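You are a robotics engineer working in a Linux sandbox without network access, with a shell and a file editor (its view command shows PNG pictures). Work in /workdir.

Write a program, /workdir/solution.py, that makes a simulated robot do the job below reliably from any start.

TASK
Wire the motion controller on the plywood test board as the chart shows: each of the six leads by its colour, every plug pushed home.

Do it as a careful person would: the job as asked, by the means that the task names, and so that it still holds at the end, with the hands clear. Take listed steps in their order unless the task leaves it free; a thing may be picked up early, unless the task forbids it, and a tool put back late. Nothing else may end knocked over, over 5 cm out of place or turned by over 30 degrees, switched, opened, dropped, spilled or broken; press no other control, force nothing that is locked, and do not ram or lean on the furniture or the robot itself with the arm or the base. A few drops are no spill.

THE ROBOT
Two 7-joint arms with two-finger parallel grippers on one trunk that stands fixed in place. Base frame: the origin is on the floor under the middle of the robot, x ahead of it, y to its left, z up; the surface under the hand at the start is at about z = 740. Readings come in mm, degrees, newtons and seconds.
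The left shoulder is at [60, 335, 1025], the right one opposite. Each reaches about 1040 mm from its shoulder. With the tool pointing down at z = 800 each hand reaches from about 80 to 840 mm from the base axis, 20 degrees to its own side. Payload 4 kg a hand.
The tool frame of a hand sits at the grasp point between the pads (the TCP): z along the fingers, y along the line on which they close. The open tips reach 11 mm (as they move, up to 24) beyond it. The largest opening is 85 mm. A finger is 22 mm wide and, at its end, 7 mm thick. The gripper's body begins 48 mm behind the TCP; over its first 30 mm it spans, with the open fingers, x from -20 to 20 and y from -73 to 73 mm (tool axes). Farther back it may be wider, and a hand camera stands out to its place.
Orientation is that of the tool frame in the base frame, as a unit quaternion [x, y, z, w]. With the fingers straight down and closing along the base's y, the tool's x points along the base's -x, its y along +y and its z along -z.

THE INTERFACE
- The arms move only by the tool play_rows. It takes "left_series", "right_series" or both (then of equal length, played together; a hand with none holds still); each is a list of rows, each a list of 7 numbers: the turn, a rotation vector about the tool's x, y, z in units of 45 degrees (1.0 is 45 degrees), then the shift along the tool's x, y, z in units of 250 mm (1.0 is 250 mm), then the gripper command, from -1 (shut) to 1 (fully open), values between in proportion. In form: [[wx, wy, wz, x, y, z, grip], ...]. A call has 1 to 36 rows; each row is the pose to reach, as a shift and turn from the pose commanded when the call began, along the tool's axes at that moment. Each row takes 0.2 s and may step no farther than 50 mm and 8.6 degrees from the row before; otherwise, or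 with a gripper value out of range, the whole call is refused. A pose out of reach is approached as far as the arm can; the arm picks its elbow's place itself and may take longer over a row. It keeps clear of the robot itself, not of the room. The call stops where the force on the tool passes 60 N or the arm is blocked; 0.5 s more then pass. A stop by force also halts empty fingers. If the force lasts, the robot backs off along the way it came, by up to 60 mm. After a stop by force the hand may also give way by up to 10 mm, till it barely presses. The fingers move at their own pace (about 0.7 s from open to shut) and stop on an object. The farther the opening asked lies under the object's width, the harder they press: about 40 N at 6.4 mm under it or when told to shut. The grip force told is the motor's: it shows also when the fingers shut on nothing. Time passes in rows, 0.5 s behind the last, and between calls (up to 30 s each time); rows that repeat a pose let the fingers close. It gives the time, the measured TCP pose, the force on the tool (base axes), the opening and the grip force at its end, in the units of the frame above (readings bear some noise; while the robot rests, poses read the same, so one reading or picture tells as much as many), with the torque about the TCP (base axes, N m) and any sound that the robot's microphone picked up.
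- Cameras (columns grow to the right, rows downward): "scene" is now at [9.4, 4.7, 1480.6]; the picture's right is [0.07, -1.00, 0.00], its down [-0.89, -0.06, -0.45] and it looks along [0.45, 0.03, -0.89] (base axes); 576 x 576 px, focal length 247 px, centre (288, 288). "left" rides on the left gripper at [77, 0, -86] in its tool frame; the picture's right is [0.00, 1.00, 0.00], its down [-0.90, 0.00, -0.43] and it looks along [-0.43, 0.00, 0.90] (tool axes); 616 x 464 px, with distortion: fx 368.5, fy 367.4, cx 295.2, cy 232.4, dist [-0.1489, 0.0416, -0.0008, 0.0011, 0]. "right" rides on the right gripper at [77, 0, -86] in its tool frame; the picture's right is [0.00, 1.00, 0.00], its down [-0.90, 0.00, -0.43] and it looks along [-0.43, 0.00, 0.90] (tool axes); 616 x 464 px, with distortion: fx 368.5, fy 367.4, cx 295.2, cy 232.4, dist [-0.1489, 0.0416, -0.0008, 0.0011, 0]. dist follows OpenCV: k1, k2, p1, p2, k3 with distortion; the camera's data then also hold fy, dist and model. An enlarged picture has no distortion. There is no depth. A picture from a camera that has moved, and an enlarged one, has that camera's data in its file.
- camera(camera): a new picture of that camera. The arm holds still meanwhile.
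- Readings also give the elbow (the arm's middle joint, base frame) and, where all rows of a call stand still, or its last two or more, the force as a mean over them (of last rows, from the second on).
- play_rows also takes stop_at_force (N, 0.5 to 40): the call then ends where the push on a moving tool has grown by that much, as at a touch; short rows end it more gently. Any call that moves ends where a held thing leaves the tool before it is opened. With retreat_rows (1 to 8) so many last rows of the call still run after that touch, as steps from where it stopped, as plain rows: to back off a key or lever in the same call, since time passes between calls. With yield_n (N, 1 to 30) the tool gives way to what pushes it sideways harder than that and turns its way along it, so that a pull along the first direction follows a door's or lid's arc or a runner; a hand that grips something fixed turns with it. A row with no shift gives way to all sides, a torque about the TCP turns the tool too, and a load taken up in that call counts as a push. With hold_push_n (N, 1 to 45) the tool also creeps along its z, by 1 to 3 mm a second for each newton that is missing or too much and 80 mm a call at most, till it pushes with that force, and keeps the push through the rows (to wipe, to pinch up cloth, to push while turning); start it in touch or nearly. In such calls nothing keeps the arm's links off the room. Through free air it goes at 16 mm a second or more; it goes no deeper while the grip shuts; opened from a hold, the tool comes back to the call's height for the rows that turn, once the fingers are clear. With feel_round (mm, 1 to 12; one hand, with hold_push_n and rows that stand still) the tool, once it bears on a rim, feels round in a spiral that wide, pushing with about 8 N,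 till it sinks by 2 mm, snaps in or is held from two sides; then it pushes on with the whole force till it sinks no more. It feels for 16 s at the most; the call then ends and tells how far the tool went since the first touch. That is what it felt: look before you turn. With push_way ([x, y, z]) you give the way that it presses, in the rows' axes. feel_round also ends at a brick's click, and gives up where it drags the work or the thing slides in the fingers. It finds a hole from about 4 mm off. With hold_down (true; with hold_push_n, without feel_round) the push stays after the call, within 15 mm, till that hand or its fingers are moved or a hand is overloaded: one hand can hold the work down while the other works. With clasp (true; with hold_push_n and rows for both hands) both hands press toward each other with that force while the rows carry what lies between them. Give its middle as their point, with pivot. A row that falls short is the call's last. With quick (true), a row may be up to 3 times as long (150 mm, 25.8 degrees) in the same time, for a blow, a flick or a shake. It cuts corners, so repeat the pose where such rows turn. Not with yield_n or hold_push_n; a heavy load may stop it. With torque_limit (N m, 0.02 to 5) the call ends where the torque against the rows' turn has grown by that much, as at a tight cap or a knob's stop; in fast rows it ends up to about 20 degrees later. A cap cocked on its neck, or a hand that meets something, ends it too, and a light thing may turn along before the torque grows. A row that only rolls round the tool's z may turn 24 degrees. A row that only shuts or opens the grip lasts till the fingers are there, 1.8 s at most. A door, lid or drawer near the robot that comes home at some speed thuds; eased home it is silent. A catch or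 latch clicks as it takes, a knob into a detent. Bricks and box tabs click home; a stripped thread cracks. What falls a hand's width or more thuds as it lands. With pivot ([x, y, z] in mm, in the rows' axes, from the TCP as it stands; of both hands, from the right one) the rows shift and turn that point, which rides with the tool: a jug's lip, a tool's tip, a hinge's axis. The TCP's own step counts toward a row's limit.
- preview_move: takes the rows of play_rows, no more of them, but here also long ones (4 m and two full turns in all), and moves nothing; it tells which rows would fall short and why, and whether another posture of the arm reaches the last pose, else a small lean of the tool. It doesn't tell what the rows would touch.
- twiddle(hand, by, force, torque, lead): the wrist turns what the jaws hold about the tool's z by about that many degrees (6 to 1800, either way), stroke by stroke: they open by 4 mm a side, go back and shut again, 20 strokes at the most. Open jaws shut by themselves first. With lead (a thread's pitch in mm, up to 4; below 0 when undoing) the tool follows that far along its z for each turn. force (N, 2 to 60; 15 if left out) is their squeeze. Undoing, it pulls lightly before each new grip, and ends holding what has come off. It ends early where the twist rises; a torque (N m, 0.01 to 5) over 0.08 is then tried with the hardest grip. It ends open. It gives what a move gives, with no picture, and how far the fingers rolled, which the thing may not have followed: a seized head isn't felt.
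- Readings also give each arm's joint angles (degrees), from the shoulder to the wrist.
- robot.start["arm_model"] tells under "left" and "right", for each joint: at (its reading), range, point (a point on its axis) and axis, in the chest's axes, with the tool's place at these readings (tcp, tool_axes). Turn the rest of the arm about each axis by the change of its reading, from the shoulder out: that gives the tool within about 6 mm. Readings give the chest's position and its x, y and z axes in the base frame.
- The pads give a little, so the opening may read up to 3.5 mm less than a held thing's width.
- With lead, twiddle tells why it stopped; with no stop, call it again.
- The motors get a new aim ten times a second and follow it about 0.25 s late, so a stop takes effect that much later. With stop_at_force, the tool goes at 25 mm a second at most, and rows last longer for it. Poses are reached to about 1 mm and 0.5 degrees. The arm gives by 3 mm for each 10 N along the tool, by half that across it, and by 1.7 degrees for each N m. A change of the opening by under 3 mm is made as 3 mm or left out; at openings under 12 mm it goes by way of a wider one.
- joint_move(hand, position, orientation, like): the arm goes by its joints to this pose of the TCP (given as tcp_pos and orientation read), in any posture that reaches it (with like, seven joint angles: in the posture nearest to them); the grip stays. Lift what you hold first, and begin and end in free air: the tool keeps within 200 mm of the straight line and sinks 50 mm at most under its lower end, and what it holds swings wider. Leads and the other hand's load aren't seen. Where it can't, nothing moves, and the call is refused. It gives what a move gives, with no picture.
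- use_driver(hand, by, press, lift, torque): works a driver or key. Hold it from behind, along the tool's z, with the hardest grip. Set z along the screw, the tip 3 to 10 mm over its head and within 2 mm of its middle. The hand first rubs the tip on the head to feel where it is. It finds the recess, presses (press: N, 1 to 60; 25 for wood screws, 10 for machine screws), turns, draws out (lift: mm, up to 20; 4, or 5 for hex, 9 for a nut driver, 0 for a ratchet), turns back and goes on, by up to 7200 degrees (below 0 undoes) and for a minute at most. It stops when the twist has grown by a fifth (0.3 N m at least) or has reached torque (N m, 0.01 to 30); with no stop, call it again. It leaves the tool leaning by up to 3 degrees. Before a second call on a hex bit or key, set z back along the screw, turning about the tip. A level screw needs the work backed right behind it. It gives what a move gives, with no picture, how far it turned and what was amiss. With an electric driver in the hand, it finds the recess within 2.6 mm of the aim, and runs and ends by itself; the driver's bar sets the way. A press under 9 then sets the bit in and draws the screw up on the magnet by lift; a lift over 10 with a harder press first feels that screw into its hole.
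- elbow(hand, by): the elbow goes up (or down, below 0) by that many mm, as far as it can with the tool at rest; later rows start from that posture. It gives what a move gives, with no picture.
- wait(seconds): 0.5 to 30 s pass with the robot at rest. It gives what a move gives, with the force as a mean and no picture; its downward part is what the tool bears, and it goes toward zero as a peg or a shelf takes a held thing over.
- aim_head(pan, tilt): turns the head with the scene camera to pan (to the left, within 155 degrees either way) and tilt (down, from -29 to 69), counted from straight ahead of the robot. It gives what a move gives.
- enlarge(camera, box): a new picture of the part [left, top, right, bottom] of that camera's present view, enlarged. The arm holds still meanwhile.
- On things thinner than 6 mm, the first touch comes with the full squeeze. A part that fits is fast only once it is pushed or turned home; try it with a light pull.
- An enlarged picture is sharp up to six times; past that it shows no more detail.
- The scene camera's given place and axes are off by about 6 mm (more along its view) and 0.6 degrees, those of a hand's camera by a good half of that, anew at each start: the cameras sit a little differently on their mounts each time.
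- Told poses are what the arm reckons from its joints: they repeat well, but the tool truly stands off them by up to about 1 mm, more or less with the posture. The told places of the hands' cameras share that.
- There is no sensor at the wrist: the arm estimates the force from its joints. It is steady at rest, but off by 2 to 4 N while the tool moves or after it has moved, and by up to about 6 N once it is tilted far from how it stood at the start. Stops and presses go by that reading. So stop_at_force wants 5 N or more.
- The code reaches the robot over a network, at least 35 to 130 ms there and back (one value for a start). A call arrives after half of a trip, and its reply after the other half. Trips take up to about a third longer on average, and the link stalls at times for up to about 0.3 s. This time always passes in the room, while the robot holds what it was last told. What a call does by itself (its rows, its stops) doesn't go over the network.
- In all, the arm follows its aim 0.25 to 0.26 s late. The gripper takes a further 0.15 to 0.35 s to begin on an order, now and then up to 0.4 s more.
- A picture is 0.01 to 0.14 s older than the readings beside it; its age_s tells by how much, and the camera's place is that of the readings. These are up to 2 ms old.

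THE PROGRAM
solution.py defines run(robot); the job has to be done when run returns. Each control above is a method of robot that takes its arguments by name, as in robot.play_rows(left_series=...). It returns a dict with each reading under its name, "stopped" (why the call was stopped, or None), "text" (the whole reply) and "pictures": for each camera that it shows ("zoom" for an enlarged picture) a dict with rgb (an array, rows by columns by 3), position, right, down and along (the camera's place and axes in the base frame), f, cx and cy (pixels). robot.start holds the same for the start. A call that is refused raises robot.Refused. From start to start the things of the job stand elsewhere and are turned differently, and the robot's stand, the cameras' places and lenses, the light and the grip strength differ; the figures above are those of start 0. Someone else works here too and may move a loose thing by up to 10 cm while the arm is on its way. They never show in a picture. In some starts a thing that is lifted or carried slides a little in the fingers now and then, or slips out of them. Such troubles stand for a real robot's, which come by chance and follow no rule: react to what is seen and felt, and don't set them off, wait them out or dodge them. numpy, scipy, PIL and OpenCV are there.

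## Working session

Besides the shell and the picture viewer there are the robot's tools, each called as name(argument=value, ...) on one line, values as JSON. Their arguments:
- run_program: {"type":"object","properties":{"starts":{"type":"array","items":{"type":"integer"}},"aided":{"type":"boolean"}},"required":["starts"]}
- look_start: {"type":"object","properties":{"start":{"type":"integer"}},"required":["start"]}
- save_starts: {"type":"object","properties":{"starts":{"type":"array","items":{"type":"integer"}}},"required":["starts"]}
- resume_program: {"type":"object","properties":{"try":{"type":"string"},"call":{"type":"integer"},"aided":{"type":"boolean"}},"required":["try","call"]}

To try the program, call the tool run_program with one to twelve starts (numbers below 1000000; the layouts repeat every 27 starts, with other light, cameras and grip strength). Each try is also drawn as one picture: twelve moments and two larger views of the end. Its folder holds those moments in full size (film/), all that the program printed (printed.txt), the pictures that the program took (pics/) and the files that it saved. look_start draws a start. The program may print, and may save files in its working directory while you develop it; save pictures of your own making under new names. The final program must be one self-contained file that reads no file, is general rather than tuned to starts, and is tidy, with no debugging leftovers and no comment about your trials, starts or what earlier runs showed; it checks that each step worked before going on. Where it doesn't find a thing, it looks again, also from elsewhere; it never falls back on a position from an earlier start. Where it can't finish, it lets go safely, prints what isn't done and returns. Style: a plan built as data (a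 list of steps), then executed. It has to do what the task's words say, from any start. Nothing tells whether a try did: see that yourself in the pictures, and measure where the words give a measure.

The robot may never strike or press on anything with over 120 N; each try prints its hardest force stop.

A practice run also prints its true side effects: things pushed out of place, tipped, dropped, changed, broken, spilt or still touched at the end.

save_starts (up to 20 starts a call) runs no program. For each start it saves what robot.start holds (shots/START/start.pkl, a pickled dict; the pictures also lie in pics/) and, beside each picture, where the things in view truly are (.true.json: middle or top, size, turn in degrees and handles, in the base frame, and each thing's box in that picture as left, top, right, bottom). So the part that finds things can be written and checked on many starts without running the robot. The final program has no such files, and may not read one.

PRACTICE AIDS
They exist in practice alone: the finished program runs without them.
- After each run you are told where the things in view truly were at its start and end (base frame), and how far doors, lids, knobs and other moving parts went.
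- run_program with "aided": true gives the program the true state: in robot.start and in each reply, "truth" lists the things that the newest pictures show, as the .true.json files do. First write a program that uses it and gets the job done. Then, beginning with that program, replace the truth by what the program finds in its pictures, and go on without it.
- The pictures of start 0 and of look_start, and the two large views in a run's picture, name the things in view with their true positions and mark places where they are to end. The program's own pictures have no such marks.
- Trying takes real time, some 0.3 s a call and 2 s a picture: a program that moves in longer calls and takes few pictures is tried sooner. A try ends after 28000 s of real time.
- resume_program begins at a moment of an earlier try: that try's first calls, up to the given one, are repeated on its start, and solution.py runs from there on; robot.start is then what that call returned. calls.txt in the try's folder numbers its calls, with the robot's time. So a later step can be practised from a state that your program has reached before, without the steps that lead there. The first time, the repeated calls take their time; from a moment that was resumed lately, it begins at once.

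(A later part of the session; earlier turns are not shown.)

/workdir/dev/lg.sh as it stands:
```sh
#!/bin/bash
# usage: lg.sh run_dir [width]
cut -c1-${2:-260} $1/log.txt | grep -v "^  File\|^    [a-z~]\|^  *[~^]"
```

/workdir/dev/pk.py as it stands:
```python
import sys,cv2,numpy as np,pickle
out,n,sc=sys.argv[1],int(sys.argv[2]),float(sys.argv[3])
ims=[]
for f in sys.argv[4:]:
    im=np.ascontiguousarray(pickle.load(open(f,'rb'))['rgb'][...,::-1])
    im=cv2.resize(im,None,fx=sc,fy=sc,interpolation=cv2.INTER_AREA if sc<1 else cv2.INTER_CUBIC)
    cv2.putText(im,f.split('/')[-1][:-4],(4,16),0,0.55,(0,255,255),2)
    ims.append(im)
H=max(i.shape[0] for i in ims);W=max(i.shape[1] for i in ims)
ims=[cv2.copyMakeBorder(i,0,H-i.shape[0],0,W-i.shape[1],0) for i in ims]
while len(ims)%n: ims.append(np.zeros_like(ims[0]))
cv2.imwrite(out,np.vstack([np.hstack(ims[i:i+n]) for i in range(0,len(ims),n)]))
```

```bash
cd /workdir; dev/lg.sh runs/014_start12 330 | sed -n 1,60p
```

```text
   0.0 > find_board 
  16.3     spot_board pic1 -> [<[606. 126. 782.] z[ 0.  0. 57.] x[57.  0.  0.]> 0.79]
  16.3 > calibrate left
  27.5 > calibrate right
  40.1 > survey 
  48.8     fit_board [pic4] -> [<[606.6 125.1 780.8] z[ 0.  0. 57.] x[57. -1. -0.]> 0.97]
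  48.8 > pick_up white
  48.8 > find_lead white
  54.6     spot_plugs pic5 -> []
  54.6     spot_plugs pic6 -> [[0.9213908 <[787.4 -98.1 745.3] z[ 6. 57.  0.] x[-57.   6.   0.]>] [0.90736556 <[ 827.9 -104.1  745.3] z[ 6. 57.  0.] x[-57.   6.   0.]>]]
  64.9 > best_grasp right white
  64.9     spot_plugs pic7 -> [[0.95149976 <[811.4 -99.6 745.3] z[ 6. 57.  0.] x[-57.   6.   0.]>] [0.9464478 <[770.9 -93.6 745.3] z[ 6. 57.  0.] x[-57.   6.   0.]>]]
  77.7   < pick_up None | l [ 480.1  340.3 1059.5] w30.4 F[1.6 0.2 0.8] q[ -6  16  -6  86   1  78 -90] | r [ 456.8 -106.4 1158.7] w12.5 F[ 1.1  0.4 -2. ] q[  55   22   44   62  -16  100 -112]
  77.7 > reach_for_hanging right left white
  97.5     fit_plug [pic8] -> [<[456.6 126.7 778.4] z[ -3.  -0. -57.] x[-0. 57. -0.]> 0.98] d [-0.   1.5 -5.4] ERR [  4.  -10.3  -9.1] yaw -82.0 tilt 3
 100.6     fit_plug [pic8 pic9] -> [<[451.2 139.1 787.3] z[ -3.   0. -57.] x[ 0. 57.  0.]> 0.54] d [-5.4 12.5  8.8] ERR [-1.3  2.1 -0.2] yaw -82.0 tilt 3
 101.8     fit_plug [pic10] -> [<[450.9 139.1 787.3] z[ -3.   0. -57.] x[ 0. 57.  0.]> 0.70] d [-0.3 -0.   0. ] ERR [-1.6  2.1 -0.2] yaw -82.0 tilt 3
 101.8   < reach_for_hanging None | l [451.9 151.6 817.6] w60.4 F[2.7 0.2 0.9] q[-10  40 -14 114 -45  38 -54] | r [ 456.9   67.6 1134.5] w12.2 F[ 0.   1.2 -2.5] q[ 46  38   5  36  -3 106  46]
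 101.8 > take_for_pushing left white
 104.1     INHAND taken left white pic11 w 12.2 true centre off (plug axes) [-1.8  0.2  0.4] yaw -90.0 tilt 4
 104.1   < take_for_pushing None | l [451.9 151.7 817.9] w12.2 F[2.8 0.2 0.7] q[-10  40 -14 114 -45  38 -54] held [ 6.5  0.  32. ] | r [ 456.9   67.6 1134.5] w12.2 F[-0.1  1.1 -2.5] q[ 46  38   5  36  -3 106  46]
 104.1 > hand_over right left
 118.4     SNAP handed pic12
 118.4   < hand_over None | l [ 457.1  181.8 1024.3] w12.2 F[ 1.1 -1.   0.9] q[  16   17   -5   90    2   73 -112] held [ 6.5  0.  32. ] | r [456.1 -83.8 998.8] w45.2 F[ 1.3  2.8 -0.9] q[ 43  10  -5 116  46  38  99]
 118.4 > reach_for_hanging left right white
 134.5     fit_plug [pic13] -> [<[491.8 142.7 741.6] z[ -0.   2. -57.] x[-57.  -0.   0.]> 0.54] d [ 35.2  17.6 -42.2] ERR [ 34.8  17.5 -31.9] yaw 97.0 tilt 12
 150.7     fit_plug [pic14] -> [<[476.1 134.2 775.1] z[ -0.   1. -57.] x[-57.  -0.   0.]> 0.49] d [19.5  9.1 -8.7] ERR [ 53.1  28.1 -41.4] yaw 97.0 tilt 12
 153.7     fit_plug [pic14 pic15] -> [<[501.  146.6 757.3] z[ -0.  -0. -57.] x[-57.   0.   0.]> 0.34] d [ 24.8  12.4 -17.8] ERR [ 62.   31.6 -59.2] yaw 99.0 tilt 13
 158.2   SETBACK in reach_for_hanging the right hand fell short of [425. 147. 999.]
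 158.2 > recover white
 158.2 > withdraw right
 160.7   SETBACK in withdraw the right hand fell short of [ 480. -290. 1060.]
 160.7   SETBACK in recover the right hand fell short of [ 480. -290. 1060.]
 160.7 > recover white
 160.7 > withdraw right
 163.2   SETBACK in withdraw the right hand fell short of [ 480. -290. 1060.]
 163.2   SETBACK in recover the right hand fell short of [ 480. -290. 1060.]
 163.2 > recover white
 163.2 > withdraw right
 165.7   SETBACK in withdraw the right hand fell short of [ 480. -290. 1060.]
 165.7   SETBACK in recover the right hand fell short of [ 480. -290. 1060.]
 165.7 > recover white
 165.7 > withdraw right
 168.9   SETBACK in withdraw the right hand fell short of [ 480. -290. 1060.]
 168.9   SETBACK in recover the right hand fell short of [ 480. -290. 1060.]
 168.9 > recover white
 168.9 > withdraw right
 170.6   SETBACK in withdraw the right hand fell short of [ 480. -290. 1060.]
 170.6   SETBACK in recover the right hand fell short of [ 480. -290. 1060.]
 170.6 > recover white
 170.6 > withdraw right
 172.4   SETBACK in withdraw the right hand fell short of [ 480. -290. 1060.]
 172.4   SETBACK in recover the right hand fell short of [ 480. -290. 1060.]
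 172.4 > give_up white
 172.4 > recover white
 172.4 > withdraw right
 174.1   SETBACK in withdraw the right hand fell short of [ 480. -290. 1060.]
 174.1   SETBACK in recover the right hand fell short of [ 480. -290. 1060.]
 174.1   SETBACK in give_up the right hand fell short of [ 480. -290. 1060.]
 174.1 > recover white
```

```bash
cd /workdir && for s in 3 12 19 22 9 5; do echo == $s; grep -n "SETBACK" runs/014_start$s/log.txt | awk '{t=$2; $1="";$2="";$3="";$4="";$5=""; if($0!=l) print t,$0; l=$0}' | head -14 | cut -c1-150; done
```

```text
== 3
359.5      the left hand fell short of [ 449. 45. 1000.]
366.7      the right hand fell short of [ 312. -66. 1000.]
369.0      stopped in row 6 (right hand): the arm was blocked; the commanded pose is now the measured one
374.2      the left hand fell short of [ 657. -106. 1000.]
379.5      the left hand fell short of [ 449. 45. 1000.]
382.3      the left hand fell short of [405. 74. 970.]
383.2      stopped in row 2 (right hand): the held thing left the tool; the commanded pose is now the measured one
383.2      the lead has slipped from the right hand
518.9      the black plug does not hang where it should
SETBACK      left hand fell short of [668. 21. 895.]
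SETBACK      green plug does not go into Y MOTOR
SETBACK      green plug does not hang where it should
SETBACK      fingers closed to 20 mm at the green lead
== 12
158.2      the right hand fell short of [425. 147. 999.]
160.7      the right hand fell short of [ 480. -290. 1060.]
186.3      the left hand fell short of [ 402. 155. 1135.]
188.1      the right hand fell short of [ 480. -290. 1060.]
210.0      the left hand fell short of [ 402. 155. 1135.]
211.7      the right hand fell short of [ 480. -290. 1060.]
233.7      the left hand fell short of [ 402. 155. 1135.]
235.4      the right hand fell short of [ 480. -290. 1060.]
257.3      the left hand fell short of [ 402. 155. 1135.]
259.0      the right hand fell short of [ 480. -290. 1060.]
281.1      the left hand fell short of [ 402. 155. 1135.]
282.8      the right hand fell short of [ 480. -290. 1060.]
== 19
265.3      the yellow plug does not hang where it should
458.4      the yellow plug does not hang still and square
515.2      the left hand fell short of [ 236. 78. 1095.]
520.1      the right hand fell short of [ 480. -290. 1060.]
539.7      stopped in row 3 (left hand): the arm was blocked (hand on the other arm); the commanded pose is now the measured one
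541.7      the right hand fell short of [ 480. -290. 1060.]
564.8      the left hand fell short of [ 236. 78. 1095.]
566.6      the right hand fell short of [ 480. -290. 1060.]
589.4      the left hand fell short of [ 236. 78. 1095.]
591.3      the right hand fell short of [ 480. -290. 1060.]
614.3      the left hand fell short of [ 236. 78. 1095.]
616.1      the right hand fell short of [ 480. -290. 1060.]
== 22
203.3      the fingers closed to 17 mm on the white plug
291.7      the white plug does not hang where it should
404.0      the left hand fell short of [ 566. 50. 1174.]
464.5      the left hand fell short of [572. 235. 798.]
467.7      the left hand fell short of [ 573. 231. 1131.]
511.6      the left hand fell short of [572. 235. 798.]
515.0      the left hand fell short of [ 573. 230. 1131.]
527.8      the left hand fell short of [572. 235. 798.]
531.0      the left hand fell short of [ 572. 230. 1131.]
544.1      the left hand fell short of [572. 235. 798.]
547.5      the left hand fell short of [ 573. 231. 1131.]
560.3      the left hand fell short of [572. 235. 798.]
563.5      the left hand fell short of [ 572. 229. 1131.]
576.3      the left hand fell short of [572. 235. 798.]
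== 9
241.6      the white plug does not hang still and square
326.5      the white plug does not hang where it should
342.1      the fingers closed to 18 mm at the white lead
537.8      the fingers closed to 18 mm on the yellow plug
869.9      the right hand fell short of [ 352. 205. 1114.]
SETBACK      right hand fell short of [ 352. 205. 1114.]
== 5
227.4      the white plug does not hang where it should
242.6      the fingers closed to 17 mm at the white lead
355.2      the white plug does not hang where it should
370.2      the fingers closed to 17 mm at the white lead
453.7      the fingers closed to 18 mm at the white lead
647.5      the yellow plug does not hang still and square
731.4      the yellow plug does not hang where it should
SETBACK      yellow plug does not hang where it should
SETBACK      black plug does not hang still and square
SETBACK      black plug does not hang where it should
SETBACK      black plug does not hang still and square
SETBACK      black plug does not hang where it should
SETBACK      fingers met something over the red plug
SETBACK      red lead is not to be seen
```

```bash
cd /workdir && python3 dev/pk.py out/a.png 4 0.75 runs/014_start12/p0{08,09,10,11}_left.pkl runs/014_start12/p012_scene.pkl runs/014_start12/p0{13,14,15}_right.pkl; for s in 3 19 22 9 5; do echo == $s; grep "fit_plug\|INHAND\|reach_for_hanging [lr]\|nose_is\|SETBACK\|snap" runs/014_start$s/log.txt | head -60 | cut -c1-210 | sed 's/z\[/z[/; s/fit_plug//'; done > out/l.txt; sed -n 1,62p out/l.txt
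```

```text
== 3
  86.0 > reach_for_hanging right left white
 106.0      [pic8] -> [<[405.8 -25.9 775.9] z[ -2.  -0. -57.] x[-0. 57. -0.]> 1.00] d [ 0.5  0.2 -9.2] ERR [ 4.2 -6.9 -7.6] yaw -82.0 tilt 3
 109.1      [pic8 pic9] -> [<[402.2 -17.2 783.6] z[ -2.  -1. -57.] x[-0. 57. -1.]> 0.61] d [-3.6  8.7  7.7] ERR [0.6 2.9 0.1] yaw -82.0 tilt 3
 110.4      [pic10] -> [<[402.3 -16.8 783.3] z[ -2.  -1. -57.] x[-0. 57. -1.]> 0.44] d [ 0.   0.3 -0.2] ERR [ 0.6  3.2 -0.2] yaw -82.0 tilt 3
 112.3     INHAND taken left white pic11 w 12.0 true centre off (plug axes) [-4.1  0.5 -0.8] yaw -90.0 tilt 5
 126.9 > reach_for_hanging left right white
 143.9      [pic13] -> [<[407.4 -30.3 769.1] z[  0.   6. -57.] x[-57.   0.  -0.]> 0.98] d [  2.1  -4.2 -16. ] ERR [ 1.4 -3.2 -4.4] yaw 99.0 tilt 10
 147.7      [pic13 pic14] -> [<[402.2 -27.5 773.6] z[ -0.   9. -57.] x[-57.  -0.   0.]> 0.93] d [-5.2  2.8  4.5] ERR [-3.8 -0.8 -0. ] yaw 99.0 tilt 10
 149.1      [pic15] -> [<[402.5 -27.4 774.3] z[ -0.  10. -56.] x[-57.  -0.   0.]> 0.74] d [0.4 0.1 0.7] ERR [-3.4 -0.9  0.7] yaw 99.0 tilt 10
 151.0     INHAND taken right white pic16 w 13.2 true centre off (plug axes) [-2.8  1.  -0.1] yaw 91.0 tilt 10
 166.7     INHAND aimed left white pic19 w 12.0 true centre off (plug axes) [-4.7  0.5  1.1] yaw -60.0 tilt 5
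 182.0       ! play_rows {'hold_push_n': 20.0, 'pivot': [6.45, 0.0, 32.0]} ['heard: snap']
 182.0   < press time_s: 182.0left_tcp_pos: [655.1, -158.6, 804.7]left_orientation: [0.469, 0.821, -0.163, 0.283]left_ft_force: [-5.9, -0.6, 19.2]left_wrist_torque: [0.35, 0.09, 0.15]left_grip_width: 12.0left_g
 190.3     INHAND aimed right white pic22 w 12.8 true centre off (plug axes) [-2.6  0.7 -0.6] yaw 90.0 tilt 1
 194.1       ! play_rows {'hold_push_n': 20.0, 'feel_round': 5} ['the right tool went since the first touch: [-0.7, 0.6, -10.0]', 'heard: snap', 'stopped in row 3 (right hand): it sank and bears again, or is he
 194.1   < press time_s: 194.1left_tcp_pos: [655.1, -158.6, 804.8]left_orientation: [0.469, 0.822, -0.163, 0.281]left_ft_force: [-1.6, -2.1, 4.2]left_mean force: [2.53, -8.09, 1.65]left_wrist_torque: [0.46, 0.0
 224.0 > reach_for_hanging left right yellow
 245.5      [pic26] -> [<[417.  -35.8 764.9] z[  0.   2. -57.] x[-57.   0.  -0.]> 0.88] d [ 11.7  -9.7 -20.3] ERR [-0.   2.9 -8.6] yaw -87.0 tilt 3
 248.7      [pic26 pic27] -> [<[419.9 -37.1 762.4] z[  0.   2. -57.] x[-57.   0.  -0.]> 0.46] d [ 2.9 -1.3 -2.4] ERR [ 23.9 -28.4  -9.1] yaw -86.0 tilt 6
 266.3      [pic28] -> [<[398.8 -43.3 788.7] z[ -0.  -1. -57.] x[-57.   0.   0.]> 0.93] d [ -6.6 -17.2   3.5] ERR [ 2.8 -3.1 -5.8] yaw -89.0 tilt 3
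 269.5      [pic28 pic29] -> [<[398.9 -43.4 788.5] z[ -0.  -1. -57.] x[-57.   0.   0.]> 0.46] d [ 0.2 -0.1 -0.2] ERR [  4.  -22.2  -4. ] yaw -88.0 tilt 2
 286.9      [pic30] -> [<[399.3 -20.1 787.2] z[  0.   3. -57.] x[-57.   0.  -0.]> 0.88] d [-6.  6.  2.] ERR [ 3.3 -3.5 -5.3] yaw -88.0 tilt 3
 290.7      [pic30 pic31] -> [<[392.8 -17.  792.3] z[  1.   2. -57.] x[-57.   0.  -1.]> 0.80] d [-6.5  3.1  5.2] ERR [-3.4 -0.4 -0.2] yaw -88.0 tilt 3
 291.9      [pic32] -> [<[392.8 -17.3 792.4] z[  1.   2. -57.] x[-57.   0.  -1.]> 0.48] d [-0.  -0.3  0.1] ERR [-3.4 -0.5 -0.1] yaw -88.0 tilt 3
 293.8     INHAND taken right yellow pic33 w 13.2 true centre off (plug axes) [-5.3  0.5  0. ] yaw -91.0 tilt 3
 313.8 > reach_for_hanging right left yellow
 329.5      [pic35] -> [<[401.4  -1.4 764.3] z[  3.   0. -57.] x[-0. 57.  0.]> 0.76] d [ -4.   24.7 -20.8] ERR [ 2.  -1.4 -3.2] yaw 4.0 tilt 9
 332.5      [pic35 pic36] -> [<[398.1   3.3 767.5] z[ -2.  -0. -57.] x[ 0. 57. -0.]> 0.45] d [-3.3  4.7  3.2] ERR [-0.5  3.3 -0. ] yaw 4.0 tilt 9
 350.2      [pic37] -> [<[403.2 -26.  785.3] z[  2.   0. -57.] x[-0. 57.  0.]> 0.78] d [-2.1  0.   0.2] ERR [ 0.9 -1.1 -2.2] yaw 4.0 tilt 9
 353.1      [pic37 pic38] -> [<[401.  -22.5 787.3] z[ -2.   0. -57.] x[-0. 57.  0.]> 0.55] d [-2.2  3.6  2. ] ERR [-0.7  2.5 -0.2] yaw 4.0 tilt 9
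 354.4      [pic39] -> [<[401.2 -22.4 787.2] z[ -3.   0. -57.] x[-0. 57.  0.]> 0.60] d [ 0.2  0.  -0.1] ERR [-0.4  2.5 -0.3] yaw 4.0 tilt 9
 356.4     INHAND taken left yellow pic40 w 13.2 true centre off (plug axes) [-3.7  0.3 -1.4] yaw 1.0 tilt 9
 359.5   SETBACK in carry the left hand fell short of [ 449.   45. 1000.]
 361.3   SETBACK in carry the left hand fell short of [ 449.   45. 1000.]
 363.1   SETBACK in carry the left hand fell short of [ 449.   45. 1000.]
 364.9   SETBACK in carry the left hand fell short of [ 449.   45. 1000.]
 366.7   SETBACK in carry the right hand fell short of [ 312.  -66. 1000.]
 369.0   SETBACK in carry stopped in row 6 (right hand): the arm was blocked; the commanded pose is now the measured one
 374.2   SETBACK in carry the left hand fell short of [ 657. -106. 1000.]
 379.5   SETBACK in recover the left hand fell short of [ 449.   45. 1000.]
 379.5   SETBACK in give_up the left hand fell short of [ 449.   45. 1000.]
 382.3   SETBACK in hand_over the left hand fell short of [405.  74. 970.]
 382.3   SETBACK in give_up the left hand fell short of [405.  74. 970.]
 383.2   SETBACK in hand_over stopped in row 2 (right hand): the held thing left the tool; the commanded pose is now the measured one
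 383.2   SETBACK in give_up stopped in row 2 (right hand): the held thing left the tool; the commanded pose is now the measured one
 383.2   SETBACK in recover the lead has slipped from the right hand
 430.2 > reach_for_hanging left right black
 453.1      [pic44] -> [<[407.1 -37.2 763.4] z[  0.   2. -57.] x[-57.   0.  -0.]> 0.80] d [  1.8 -11.2 -21.7]
 456.2      [pic44 pic45] -> [<[394.1 -29.3 775.3] z[  0.   4. -57.] x[-57.   0.  -0.]> 0.51] d [-13.    8.   11.9]
 457.6      [pic46] -> [<[394.3 -29.4 775.3] z[  0.   3. -57.] x[-57.   0.  -0.]> 0.21] d [ 0.2 -0.1 -0. ]
 480.6 > reach_for_hanging right left black
 496.2      [pic49] -> [<[367.6   0.2 864.8] z[ -0.  -0. -57.] x[-0. 57. -0.]> 0.33] d [-37.8  26.3  79.7]
 518.9   SETBACK in reach_for_hanging the black plug does not hang where it should
 538.9 > reach_for_hanging left right black
 556.9      [pic53] -> [<[427.6   8.8 701.1] z[  0.   1. -57.] x[-57.  -0.  -0.]> 0.52] d [ 22.3  34.9 -84. ]
 573.8      [pic54] -> [<[385.1  13.3 754.5] z[  0.   1. -57.] x[-57.   0.  -0.]> 0.26] d [-20.2  39.3 -30.6]
 600.9   SETBACK in reach_for_hanging the black plug does not hang where it should
 617.5 > reach_for_hanging right left black
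 634.1      [pic59] -> [<[368.9  -0.6 863.7] z[  0.  -0. -57.] x[-0. 57. -0.]> 0.38] d [-36.4  25.4  78.5]
 655.6   SETBACK in reach_for_hanging the black plug does not hang where it should
== 19
```

View /workdir/out/a.png

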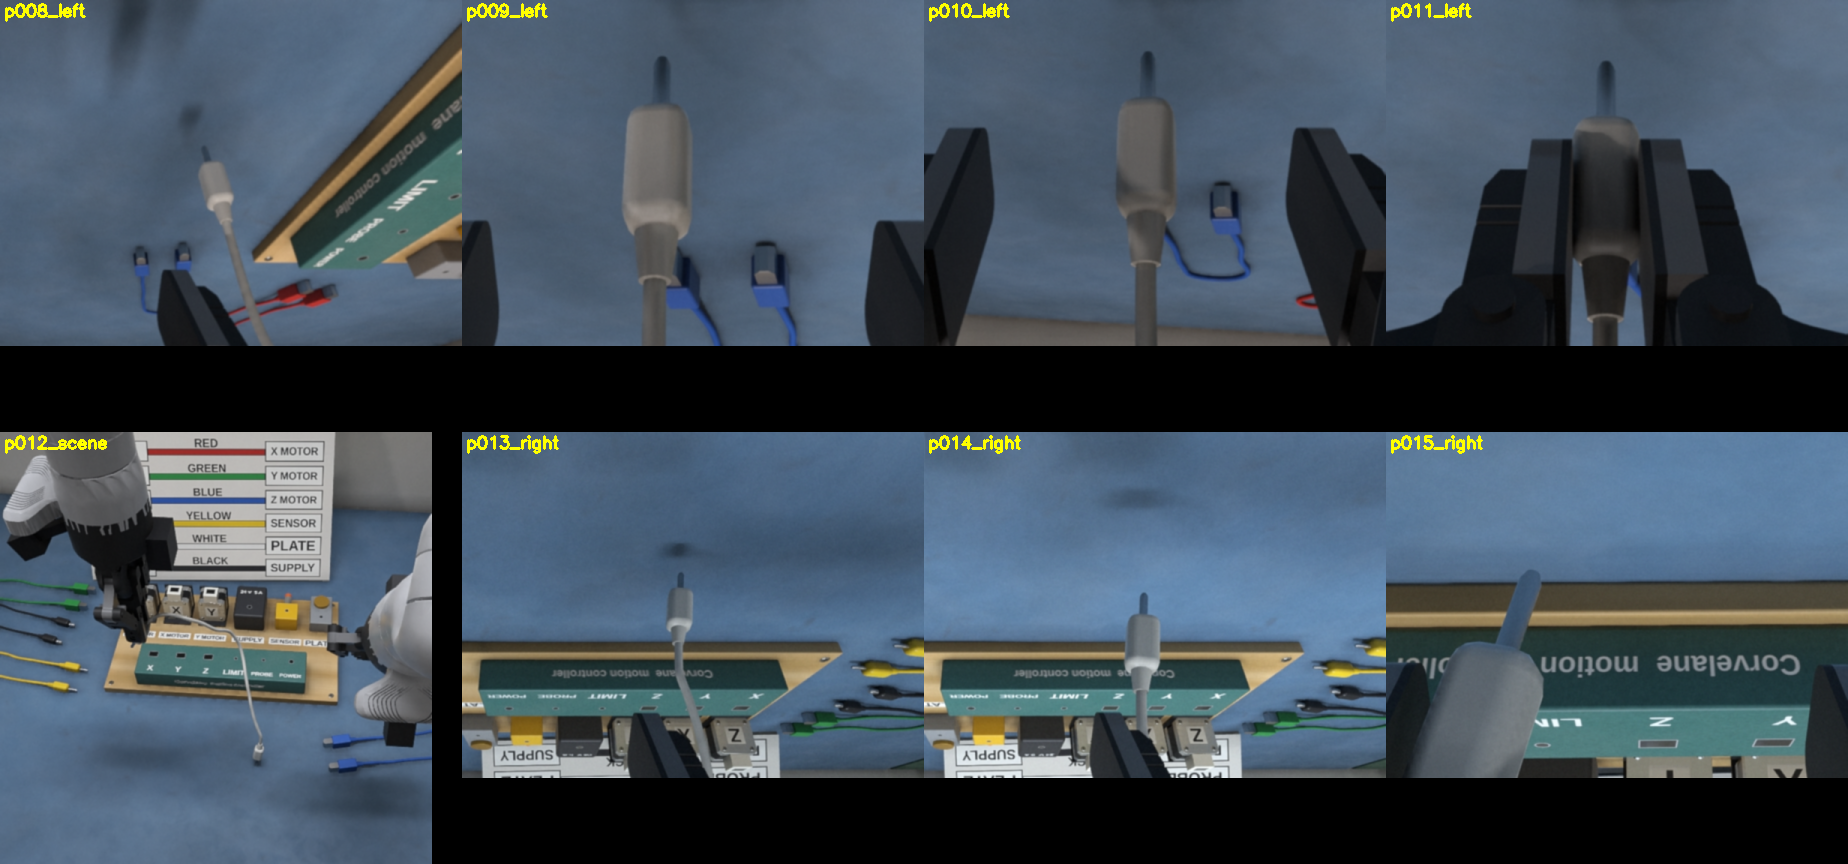

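```bash
cd /workdir && sed -n 62,320p out/l.txt | cut -c1-200 | grep -v "< press" | head -170
```

```text
== 19
  74.8 > reach_for_hanging right left white
  95.4      [pic8] -> [<[409.7 -26.4 779.6] z[ -2.   0. -57.] x[-0. 57.  0.]> 0.95] d [ 3.1 -1.  -3.7] ERR [ 7.1 -9.4 -9.9] yaw -81.0 tilt 3
  98.6      [pic8 pic9] -> [<[404.3 -13.4 788.7] z[ -1.  -1. -57.] x[-0. 57. -1.]> 0.54] d [-5.4 13.   9.1] ERR [ 1.4  3.7 -0.8] yaw -81.0 tilt 3
  99.8      [pic10] -> [<[404.  -13.4 789.3] z[ -2.  -1. -57.] x[-0. 57. -1.]> 0.65] d [-0.4 -0.1  0.6] ERR [ 1.3  3.7 -0.2] yaw -81.0 tilt 3
 101.8     INHAND taken left white pic11 w 12.0 true centre off (plug axes) [-4.9 -1.3 -0.3] yaw -91.0 tilt 4
 115.5 > reach_for_hanging left right white
 132.8      [pic13] -> [<[408.3 -31.6 767. ] z[  0.   8. -57.] x[-57.   0.  -0.]> 1.00] d [  1.7  -6.2 -16.3] ERR [ 1.3 -1.8 -5.6] yaw 99.0 tilt 12
 136.8      [pic13 pic14] -> [<[403.4 -28.6 772.3] z[  1.  12. -56.] x[-57.   0.  -1.]> 0.76] d [-4.9  3.1  5.3] ERR [-3.7  0.7 -0.4] yaw 99.0 tilt 12
 138.2      [pic15] -> [<[403.7 -29.  773.7] z[  1.  13. -56.] x[-57.   0.  -1.]> 0.62] d [ 0.3 -0.5  1.4] ERR [-3.4  0.1  1. ] yaw 99.0 tilt 12
 140.4     INHAND taken right white pic16 w 13.2 true centre off (plug axes) [-5.1  0.1  0.4] yaw 92.0 tilt 12
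 156.0     INHAND aimed left white pic19 w 12.0 true centre off (plug axes) [-4.  -0.6 -0.8] yaw -60.0 tilt 4
 172.8       ! play_rows {'hold_push_n': 20.0, 'pivot': [6.45, 0.0, 32.0]} ['heard: snap']
 181.3     INHAND aimed right white pic22 w 13.2 true centre off (plug axes) [-4.6  0.2 -0.6] yaw 91.0 tilt 1
 184.9       ! play_rows {'hold_push_n': 20.0, 'feel_round': 5} ['the right tool went since the first touch: [-1.4, 0.3, -10.3]', 'heard: snap', 'stopped in row 3 (right hand): it sank and bears again
 215.2 > reach_for_hanging left right yellow
 238.6      [pic26] -> [<[431.3   0.2 702.7] z[ -0.  -0. -57.] x[-57.  -0.   0.]> 0.36] d [ 24.6  25.5 -80.6] ERR [ 38.3 -10.8 -51.8] yaw -74.0 tilt 21
 265.3   SETBACK in reach_for_hanging the yellow plug does not hang where it should
 289.5 > reach_for_hanging left right yellow
 307.6      [pic31] -> [<[406.7 -29.5 767.8] z[  0.   3. -57.] x[-57.   0.  -0.]> 0.98] d [  0.1  -4.2 -15.5] ERR [ 2.7 -2.  -7.7] yaw -91.0 tilt 4
 311.4      [pic31 pic32] -> [<[396.7 -24.1 773.7] z[  1.   2. -57.] x[-57.   0.  -1.]> 0.55] d [-10.    5.4   5.9] ERR [-3.4 -0.4 -1.8] yaw -92.0 tilt 4
 312.6      [pic33] -> [<[396.8 -23.7 771. ] z[  1.   3. -57.] x[-57.   0.  -1.]> 0.48] d [ 0.   0.4 -2.7] ERR [-3.3 -0.1 -4.5] yaw -92.0 tilt 4
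 314.6     INHAND taken right yellow pic34 w 12.8 true centre off (plug axes) [-2.5  0.8 -1.3] yaw -90.0 tilt 4
 335.2 > reach_for_hanging right left yellow
 351.0      [pic36] -> [<[428.2 -53.1 731.4] z[  1.   0. -57.] x[-0. 57.  0.]> 0.71] d [ 21.5 -27.7 -51.9] ERR [ 19.  -32.1 -32.1] yaw -63.0 tilt 15
 367.7      [pic37] -> [<[399.5 -14.7 797. ] z[  1.   0. -57.] x[-0. 57.  0.]> 0.61] d [-7.1 10.6 13.7] ERR [ 12.4 -22.7 -18.5] yaw -63.0 tilt 16
 371.5      [pic37 pic38] -> [<[388.5  10.1 814.5] z[ -3.   0. -57.] x[ 0. 57.  0.]> 0.35] d [-11.1  24.9  17.4] ERR [ 2.   2.1 -1.1] yaw -63.0 tilt 16
 390.1      [pic39] -> [<[408.8 -29.  779.2] z[  1.   0. -57.] x[-0. 57.  0.]> 0.83] d [ 2.2 -3.7 -4.1] ERR [ 13.7 -25.  -22.3] yaw -63.0 tilt 16
 393.4      [pic39 pic40] -> [<[396.1   3.9 803.5] z[ -3.   0. -57.] x[-0. 57.  0.]> 0.23] d [-12.8  33.   24.4] ERR [1.6 7.9 2. ] yaw -63.0 tilt 16
 410.8      [pic41] -> [<[406.2 -25.2 783.7] z[  1.   0. -57.] x[-0. 57.  0.]> 0.76] d [-0.4  0.1  0.4] ERR [ 13.1 -24.2 -21.8] yaw -63.0 tilt 16
 414.2      [pic41 pic42] -> [<[393.8   6.7 806.8] z[ -3.   0. -57.] x[ 0. 57.  0.]> 0.21] d [-12.4  31.9  23.1] ERR [1.3 7.6 1.3] yaw -63.0 tilt 16
 432.3      [pic43] -> [<[406.3 -25.7 782.8] z[  1.   0. -57.] x[-0. 57.  0.]> 0.78] d [-0.4 -0.3 -0.5] ERR [ 13.2 -24.7 -22.7] yaw -63.0 tilt 16
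 435.4      [pic43 pic44] -> [<[394.    6.9 807. ] z[ -3.   0. -57.] x[-0. 57.  0.]> 0.20] d [-12.3  32.6  24.2] ERR [1.5 7.9 1.5] yaw -63.0 tilt 16
 458.4   SETBACK in reach_for_hanging the yellow plug does not hang still and square
 476.9 > reach_for_hanging left right yellow
 495.9      [pic48] -> [<[468.2 -87.4 789.5] z[  0.   1. -57.] x[-57.   0.  -0.]> 0.47] d [ 61.5 -62.    6.2] ERR [ 65.2 -58.6 -11. ] yaw -83.0 tilt 39
 512.7      [pic49] -> [<[516.1  -9.2 815.5] z[  0.   3. -57.] x[-57.   0.  -0.]> 0.45] d [109.4  16.1  32.2] ERR [171.1 -48.6  23. ] yaw -82.0 tilt 39
 515.2   SETBACK in reach_for_hanging the left hand fell short of [ 236.   78. 1095.]
 520.1   SETBACK in withdraw the right hand fell short of [ 480. -290. 1060.]
 520.1   SETBACK in recover the right hand fell short of [ 480. -290. 1060.]
 522.0   SETBACK in withdraw the right hand fell short of [ 480. -290. 1060.]
 522.0   SETBACK in recover the right hand fell short of [ 480. -290. 1060.]
 523.8   SETBACK in withdraw the right hand fell short of [ 480. -290. 1060.]
 523.8   SETBACK in recover the right hand fell short of [ 480. -290. 1060.]
 525.5   SETBACK in withdraw the right hand fell short of [ 480. -290. 1060.]
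 525.5   SETBACK in recover the right hand fell short of [ 480. -290. 1060.]
 527.4   SETBACK in withdraw the right hand fell short of [ 480. -290. 1060.]
 527.4   SETBACK in recover the right hand fell short of [ 480. -290. 1060.]
 527.4   SETBACK in give_up the right hand fell short of [ 480. -290. 1060.]
 529.2   SETBACK in withdraw the right hand fell short of [ 480. -290. 1060.]
 529.2   SETBACK in recover the right hand fell short of [ 480. -290. 1060.]
 531.0   SETBACK in withdraw the right hand fell short of [ 480. -290. 1060.]
 531.0   SETBACK in recover the right hand fell short of [ 480. -290. 1060.]
 532.8   SETBACK in withdraw the right hand fell short of [ 480. -290. 1060.]
 532.8   SETBACK in recover the right hand fell short of [ 480. -290. 1060.]
 534.6   SETBACK in withdraw the right hand fell short of [ 480. -290. 1060.]
 534.6   SETBACK in recover the right hand fell short of [ 480. -290. 1060.]
 536.4   SETBACK in withdraw the right hand fell short of [ 480. -290. 1060.]
 536.4   SETBACK in recover the right hand fell short of [ 480. -290. 1060.]
== 22
  82.8 > reach_for_hanging right left white
 103.2      [pic8] -> [<[457.6 108.3 775.6] z[  1.   0. -57.] x[-0. 57.  0.]> 1.00] d [ -0.3 -17.2 -12.6] ERR [ 1.4  2.3 -0.9] yaw 4.0 tilt 3
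 106.4      [pic8 pic9] -> [<[455.1 113.7 780.2] z[  0.   0. -57.] x[-0. 57.  0.]> 0.71] d [-2.5  5.4  4.6] ERR [0.  6.7 3.7] yaw 4.0 tilt 3
 107.7      [pic10] -> [<[456.8 114.1 779.3] z[  2.   0. -57.] x[-0. 57.  0.]> 0.51] d [ 1.7  0.4 -0.9] ERR [0.5 7.1 2.8] yaw 4.0 tilt 3
 109.6     INHAND taken left white pic11 w 13.2 true centre off (plug axes) [-7.6  1.   2.9] yaw 2.0 tilt 4
 123.9 > reach_for_hanging left right white
 139.4      [pic13] -> [<[494.6 141.7 747.9] z[ -0.   5. -57.] x[-57.  -0.   0.]> 0.62] d [ 36.8  16.3 -40.3] ERR [ 31.6  14.1 -25.6] yaw 31.0 tilt 10
 155.8      [pic14] -> [<[437.2 117.9 803.8] z[ -0.   8. -57.] x[-57.  -0.   0.]> 0.81] d [-20.7  -7.5  15.6] ERR [11.2  5.8 -9.8] yaw 31.0 tilt 10
 158.6      [pic14 pic15] -> [<[422.3 112.5 814.7] z[ -0.  10. -56.] x[-57.   0.   0.]> 0.42] d [-14.9  -5.4  10.9] ERR [-3.7  0.1  1.1] yaw 31.0 tilt 10
 176.3      [pic16] -> [<[436.  116.5 806.9] z[ -0.   6. -57.] x[-57.  -0.   0.]> 0.69] d [-21.8  -8.9  18.7] ERR [10.   4.6 -6.7] yaw 31.0 tilt 10
 179.3      [pic16 pic17] -> [<[421.4 112.7 815.3] z[  0.  10. -56.] x[-57.   0.  -0.]> 0.38] d [-14.6  -3.9   8.5] ERR [-4.7  0.2  1.7] yaw 31.0 tilt 10
 196.9      [pic18] -> [<[491.3 139.8 758.4] z[ -0.   6. -57.] x[-57.  -0.   0.]> 0.81] d [ 33.4  14.4 -29.8] ERR [ 22.3  10.9 -19.1] yaw 32.0 tilt 10
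 200.2      [pic18 pic19] -> [<[465.4 130.  778.1] z[  0.  11. -56.] x[-57.   0.  -0.]> 0.70] d [-25.8  -9.8  19.6] ERR [-3.6  0.4  0.4] yaw 32.0 tilt 10
 201.3      [pic20] -> [<[465.4 129.6 778.1] z[  0.  10. -56.] x[-57.   0.  -0.]> 0.48] d [-0.  -0.4 -0. ] ERR [-3.6  0.1  0.4] yaw 32.0 tilt 10
 203.3   SETBACK in take_for_pushing the fingers closed to 17 mm on the white plug
 212.8 > reach_for_hanging left right white
 230.0      [pic21] -> [<[493.6 139.2 758.4] z[ -0.   6. -57.] x[-57.  -0.   0.]> 0.69] d [ 35.8  13.8 -29.8] ERR [ 24.6  11.4 -19.1] yaw 32.0 tilt 11
 246.4      [pic22] -> [<[487.2 142.  764.5] z[ -0.   1. -57.] x[-57.  -0.   0.]> 0.51] d [ 29.3  16.6 -23.7] ERR [ 55.2  27.8 -43. ] yaw 32.0 tilt 11
 249.8      [pic22 pic23] -> [<[471.2 134.4 777.2] z[ -1.   5. -57.] x[-57.  -0.   1.]> 0.30] d [-16.   -7.6  12.8] ERR [ 27.3   7.7 -32.3] yaw 33.0 tilt 14
 268.5      [pic24] -> [<[448.3 120.2 792.4] z[  0.   0. -57.] x[-57.   0.  -0.]> 0.39] d [-9.5 -5.2  4.2] ERR [ 45.3  23.2 -38.1] yaw 32.0 tilt 11
 291.7   SETBACK in reach_for_hanging the white plug does not hang where it should
 310.2 > reach_for_hanging left right white
 329.3      [pic27] -> [<[527.8 157.8 776.9] z[ -0.   4. -57.] x[-57.  -0.   0.]> 0.55] d [ 70.   32.4 -11.3] ERR [ 36.8  18.2 -22.6] yaw 19.0 tilt 11
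 346.7      [pic28] -> [<[495.7 147.9 750. ] z[ -0.   1. -57.] x[-57.  -0.   0.]> 0.66] d [ 37.9  22.5 -38.2] ERR [ 74.7  38.8 -60.5] yaw 19.0 tilt 11
 363.3      [pic29] -> [<[457.9 142.5 802.1] z[ -0.   1. -57.] x[-57.  -0.   0.]> 0.46] d [ 0.1 17.1 13.9] ERR [ 67.9  41.3 -48.4] yaw 25.0 tilt 13
 367.1      [pic29 pic30] -> [<[450.1 137.7 810.6] z[ -1.   2. -57.] x[-57.  -0.   1.]> 0.27] d [-7.8 -4.8  8.5] ERR [ 15.2  17.4 -45.9] yaw 21.0 tilt 16
 389.0      [pic31] -> [<[454.1  88.  854.6] z[  0.  -0. -57.] x[-57.   0.  -0.]> 0.40] d [ -3.8 -37.5  66.5] ERR [-78.9 -94.   21.1] yaw -161.0 tilt 11
 404.0   SETBACK in put_down the left hand fell short of [ 566.   50. 1174.]
 404.0   SETBACK in reach_for_hanging the left hand fell short of [ 566.   50. 1174.]
 408.5 > reach_for_hanging left right white
 427.6      [pic32] -> [<[451.1  86.9 856.1] z[  0.  -0. -57.] x[-57.   0.  -0.]> 0.45] d [ -6.7 -38.5  67.9] ERR [-81.9 -94.1  21.6] yaw -160.0 tilt 11
 444.9      [pic33] -> [<[509.6 202.7 784.9] z[  0.  -1. -57.] x[-57.  -0.  -0.]> 0.42] d [51.8 77.2 -3.2] ERR [-31.4 -18.2  18.4] yaw -161.0 tilt 11
 464.5   SETBACK in put_down the left hand fell short of [572. 235. 798.]
 464.5   SETBACK in reach_for_hanging the left hand fell short of [572. 235. 798.]
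 467.7   SETBACK in recover the left hand fell short of [ 573.  231. 1131.]
 472.1 > reach_for_hanging left right white
 491.0      [pic34] -> [<[508.4 201.  785.7] z[  0.  -1. -57.] x[-57.  -0.  -0.]> 0.40] d [50.6 75.5 -2.4] ERR [-33.6 -18.9  20.2] yaw -161.0 tilt 11
 511.6   SETBACK in put_down the left hand fell short of [572. 235. 798.]
 511.6   SETBACK in reach_for_hanging the left hand fell short of [572. 235. 798.]
 515.0   SETBACK in recover the left hand fell short of [ 573.  230. 1131.]
 527.8   SETBACK in put_down the left hand fell short of [572. 235. 798.]
 527.8   SETBACK in give_up the left hand fell short of [572. 235. 798.]
 531.0   SETBACK in recover the left hand fell short of [ 572.  230. 1131.]
 544.1   SETBACK in put_down the left hand fell short of [572. 235. 798.]
 544.1   SETBACK in give_up the left hand fell short of [572. 235. 798.]
 547.5   SETBACK in recover the left hand fell short of [ 573.  231. 1131.]
 560.3   SETBACK in put_down the left hand fell short of [572. 235. 798.]
 560.3   SETBACK in give_up the left hand fell short of [572. 235. 798.]
 563.5   SETBACK in recover the left hand fell short of [ 572.  229. 1131.]
 576.3   SETBACK in put_down the left hand fell short of [572. 235. 798.]
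 576.3   SETBACK in give_up the left hand fell short of [572. 235. 798.]
 576.3 > reach_for_hanging left right yellow
 580.9   SETBACK in reach_for_hanging the left hand fell short of [ 572.  179. 1106.]
 585.3 > reach_for_hanging left right yellow
 604.8      [pic35] -> [<[435.3  41.6 862.4] z[  0.   0. -57.] x[-57.  -0.  -0.]> 0.43] d [-22.5 -83.8  74.2] ERR [ -38.7 -266.4  124.9] yaw -56.0 tilt 90 ERR [ -65.7 -244.4  124.9] yaw -104.0 tilt 90
 624.7   SETBACK in put_down the left hand fell short of [572. 235. 798.]
 624.7   SETBACK in reach_for_hanging the left hand fell short of [572. 235. 798.]
 627.9   SETBACK in recover the left hand fell short of [ 574.  229. 1131.]
 632.3 > reach_for_hanging left right yellow
 650.7      [pic36] -> [<[435.8  41.1 861.7] z[  0.   0. -57.] x[-57.  -0.  -0.]> 0.40] d [-22.  -84.3  73.6] ERR [ -38.2 -266.9  124.2] yaw -70.0 tilt 90 ERR [ -65.2 -244.9  124.2] yaw -103.0 tilt 90
== 9
  72.6 > reach_for_hanging right left white
  92.3      [pic8] -> [<[406.6 127.2 775.6] z[ -2.  -0. -57.] x[-0. 57. -0.]> 1.00] d [ -1.7   2.7 -11.4] ERR [  5.9  -8.8 -10.9] yaw -81.0 tilt 3
  95.5      [pic8 pic9] -> [<[401.1 140.6 786.5] z[ -2.   0. -57.] x[ 0. 57.  0.]> 0.55] d [-5.4 13.4 10.9] ERR [ 0.4  4.6 -0. ] yaw -81.0 tilt 3
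  96.8      [pic10] -> [<[400.9 140.7 786.4] z[ -2.   0. -57.] x[ 0. 57.  0.]> 0.81] d [-0.2  0.1 -0.1] ERR [ 0.2  4.6 -0.1] yaw -81.0 tilt 3
  98.8     INHAND taken left white pic11 w 12.5 true centre off (plug axes) [-6.3  0.  -0.5] yaw -88.0 tilt 5
 112.5 > reach_for_hanging left right white
 129.1      [pic13] -> [<[450.2 140.4 738.4] z[ -0.   0. -57.] x[-57.   0.   0.]> 0.52] d [ 42.   15.9 -48.7] ERR [ 42.2  20.4 -37.1] yaw 95.0 tilt 11
 147.3      [pic14] -> [<[431.3 139.8 774.6] z[  0.  -1. -57.] x[-57.  -0.  -0.]> 0.54] d [ 23.1  15.4 -12.4] ERR [ 65.3  35.  -49.9] yaw 95.0 tilt 11
 150.8      [pic14 pic15] -> [<[416.4 129.7 785.6] z[  1.  -5. -57.] x[-57.  -0.  -1.]> 0.22] d [-14.9 -10.1  11. ] ERR [ 27.3   4.4 -37.9] yaw 110.0 tilt 14
 169.8      [pic16] -> [<[401.7 131.7 788.8] z[  0.   1. -57.] x[-57.  -0.  -0.]> 0.49] d [-6.6  7.2  1.7] ERR [ 56.7  33.6 -45.7] yaw 96.0 tilt 13
 174.4      [pic16 pic17] -> [<[390.6 127.2 797.4] z[ -0.   6. -57.] x[-57.  -0.   0.]> 0.30] d [-11.1  -4.5   8.6] ERR [  2.6 -45.7 -46.2] yaw 91.0 tilt 32
 192.2      [pic18] -> [<[417.2 120.6 786.2] z[  0.   1. -57.] x[-57.   0.  -0.]> 0.52] d [ 9.  -3.9 -0.9] ERR [ 61.2  28.5 -45.3] yaw 99.0 tilt 13
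 196.1      [pic18 pic19] -> [<[414.4 119.7 788.2] z[ -0.   3. -57.] x[-57.  -0.   0.]> 0.32] d [-2.8 -0.9  2.1] ERR [  9.4 -49.7 -30.3] yaw 95.0 tilt 29
 214.0      [pic20] -> [<[397.2 135.1 772.3] z[  0.   0. -57.] x[-57.  -0.  -0.]> 0.59] d [-11.1  10.6 -14.7] ERR [ 56.2  35.1 -52.2] yaw 99.0 tilt 12
 217.2      [pic20 pic21] -> [<[392.3 132.6 776.7] z[ -0.   1. -57.] x[-57.  -0.   0.]> 0.29] d [-4.9 -2.5  4.3] ERR [ 15.3  18.4 -48.8] yaw 100.0 tilt 18
 241.6   SETBACK in reach_for_hanging the white plug does not hang still and square
 261.7 > reach_for_hanging left right white
 280.7      [pic24] -> [<[453.4 168.5 788.8] z[ -0.   9. -57.] x[-57.  -0.   0.]> 0.80] d [45.1 44.   1.8] ERR [12.4  9.1 -9.8] yaw 113.0 tilt 12
 299.2      [pic25] -> [<[429.6 132.  767.9] z[ -0.   3. -57.] x[-57.  -0.   0.]> 0.38] d [ 21.4   7.6 -19.2] ERR [ 33.6  16.6 -28.6] yaw 113.0 tilt 12
 326.5   SETBACK in reach_for_hanging the white plug does not hang where it should
 342.1   SETBACK in pick_up the fingers closed to 18 mm at the white lead
 367.4   SETBACK in pick_up the fingers closed to 18 mm at the white lead
 392.5   SETBACK in pick_up the fingers closed to 18 mm at the white lead
 418.7   SETBACK in pick_up the fingers closed to 18 mm at the white lead
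 444.3   SETBACK in pick_up the fingers closed to 18 mm at the white lead
 468.8 > reach_for_hanging left right yellow
 492.7      [pic38] -> [<[432.1 130.1 763.1] z[ -0.   1. -57.] x[-57.  -0.   0.]> 0.79] d [ 23.9   5.6 -23.9] ERR [ 19.1   9.9 -14.4] yaw -79.0 tilt 3
 495.9      [pic38 pic39] -> [<[410.  121.9 778.8] z[ -0.   2. -57.] x[-57.  -0.   0.]> 0.58] d [-22.2  -8.2  15.6] ERR [-3.   1.5  1.2] yaw -79.0 tilt 3
 497.2      [pic40] -> [<[409.6 120.9 778.3] z[ -0.   1. -57.] x[-57.  -0.   0.]> 0.48] d [-0.3 -1.  -0.5] ERR [-3.3  0.8  0.8] yaw -79.0 tilt 3
 499.3     INHAND taken right yellow pic41 w 13.2 true centre off (plug axes) [-4.4  0.5 -0.6] yaw -91.0 tilt 3
 515.4 > reach_for_hanging right left yellow
 531.2      [pic43] -> [<[406.9 134.7 759.5] z[ -2.  -0. -57.] x[-0. 57. -0.]> 0.85] d [ -1.3  10.2 -27.6] ERR [ 3.2 -4.3 -9. ] yaw -38.0 tilt 10
 534.4      [pic43 pic44] -> [<[401.3 143.8 768.6] z[ -8.  -0. -57.] x[-0. 57. -0.]> 0.55] d [-5.6  9.2  9.1] ERR [-1.6  4.9  0. ] yaw -38.0 tilt 10
 535.6      [pic45] -> [<[400.9 143.9 768.4] z[ -8.  -0. -57.] x[-0. 57. -0.]> 0.47] d [-0.3  0.1 -0.2] ERR [-1.9  5.  -0.2] yaw -38.0 tilt 10
 537.8   SETBACK in take_for_pushing the fingers closed to 18 mm on the yellow plug
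 545.9 > reach_for_hanging right left yellow
 561.4      [pic46] -> [<[406.8 133.5 758.9] z[ -3.  -0. -57.] x[-0. 57. -0.]> 0.93] d [ -1.4   9.  -28.2] ERR [ 4.2 -4.5 -9.6] yaw -38.0 tilt 11
 564.6      [pic46 pic47] -> [<[400.9 143.4 768.5] z[ -9.  -0. -57.] x[-0. 57. -0.]> 0.54] d [-5.9  9.9  9.6] ERR [-0.8  5.4 -0.1] yaw -38.0 tilt 11
 565.9      [pic48] -> [<[401.  143.4 768.3] z[ -8.  -0. -57.] x[-0. 57. -0.]> 0.49] d [ 0.1  0.  -0.2] ERR [-0.8  5.4 -0.3] yaw -38.0 tilt 11
 567.9   SETBACK in take_for_pushing the fingers closed to 18 mm on the yellow plug
 576.0 > reach_for_hanging right left yellow
 591.7      [pic49] -> [<[406.  134.6 758.8] z[ -3.  -0. -57.] x[-0. 57. -0.]> 0.76] d [ -2.2  10.1 -28.2] ERR [ 3.4 -4.4 -9.7] yaw -38.0 tilt 11
 594.8      [pic49 pic50] -> [<[400.5 144.5 768.6] z[ -8.   0. -57.] x[ 0. 57.  0.]> 0.51] d [-5.5  9.9  9.8] ERR [-1.3  5.5  0. ] yaw -38.0 tilt 11
 596.1      [pic51] -> [<[400.4 144.8 768.8] z[ -8.   0. -57.] x[ 0. 57.  0.]> 0.47] d [-0.1  0.3  0.2] ERR [-1.4  5.8  0.2] yaw -38.0 tilt 11
 598.0   SETBACK in take_for_pushing the fingers closed to 18 mm on the yellow plug
 606.1 > reach_for_hanging right left yellow
 621.7      [pic52] -> [<[405.2 133.7 759.1] z[ -3.  -0. -57.] x[-0. 57. -0.]> 0.88] d [ -3.    9.2 -27.9] ERR [ 3.6 -4.3 -9.4] yaw -38.0 tilt 11
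 624.8      [pic52 pic53] -> [<[399.6 143.3 768.4] z[ -9.  -0. -57.] x[-0. 57. -0.]> 0.51] d [-5.6  9.6  9.3] ERR [-1.1  5.3 -0.1] yaw -38.0 tilt 11
 626.1      [pic54] -> [<[399.8 143.3 768.5] z[ -8.  -0. -57.] x[-0. 57. -0.]> 0.49] d [0.2 0.  0.1] ERR [-1.   5.3 -0.1] yaw -38.0 tilt 11
```

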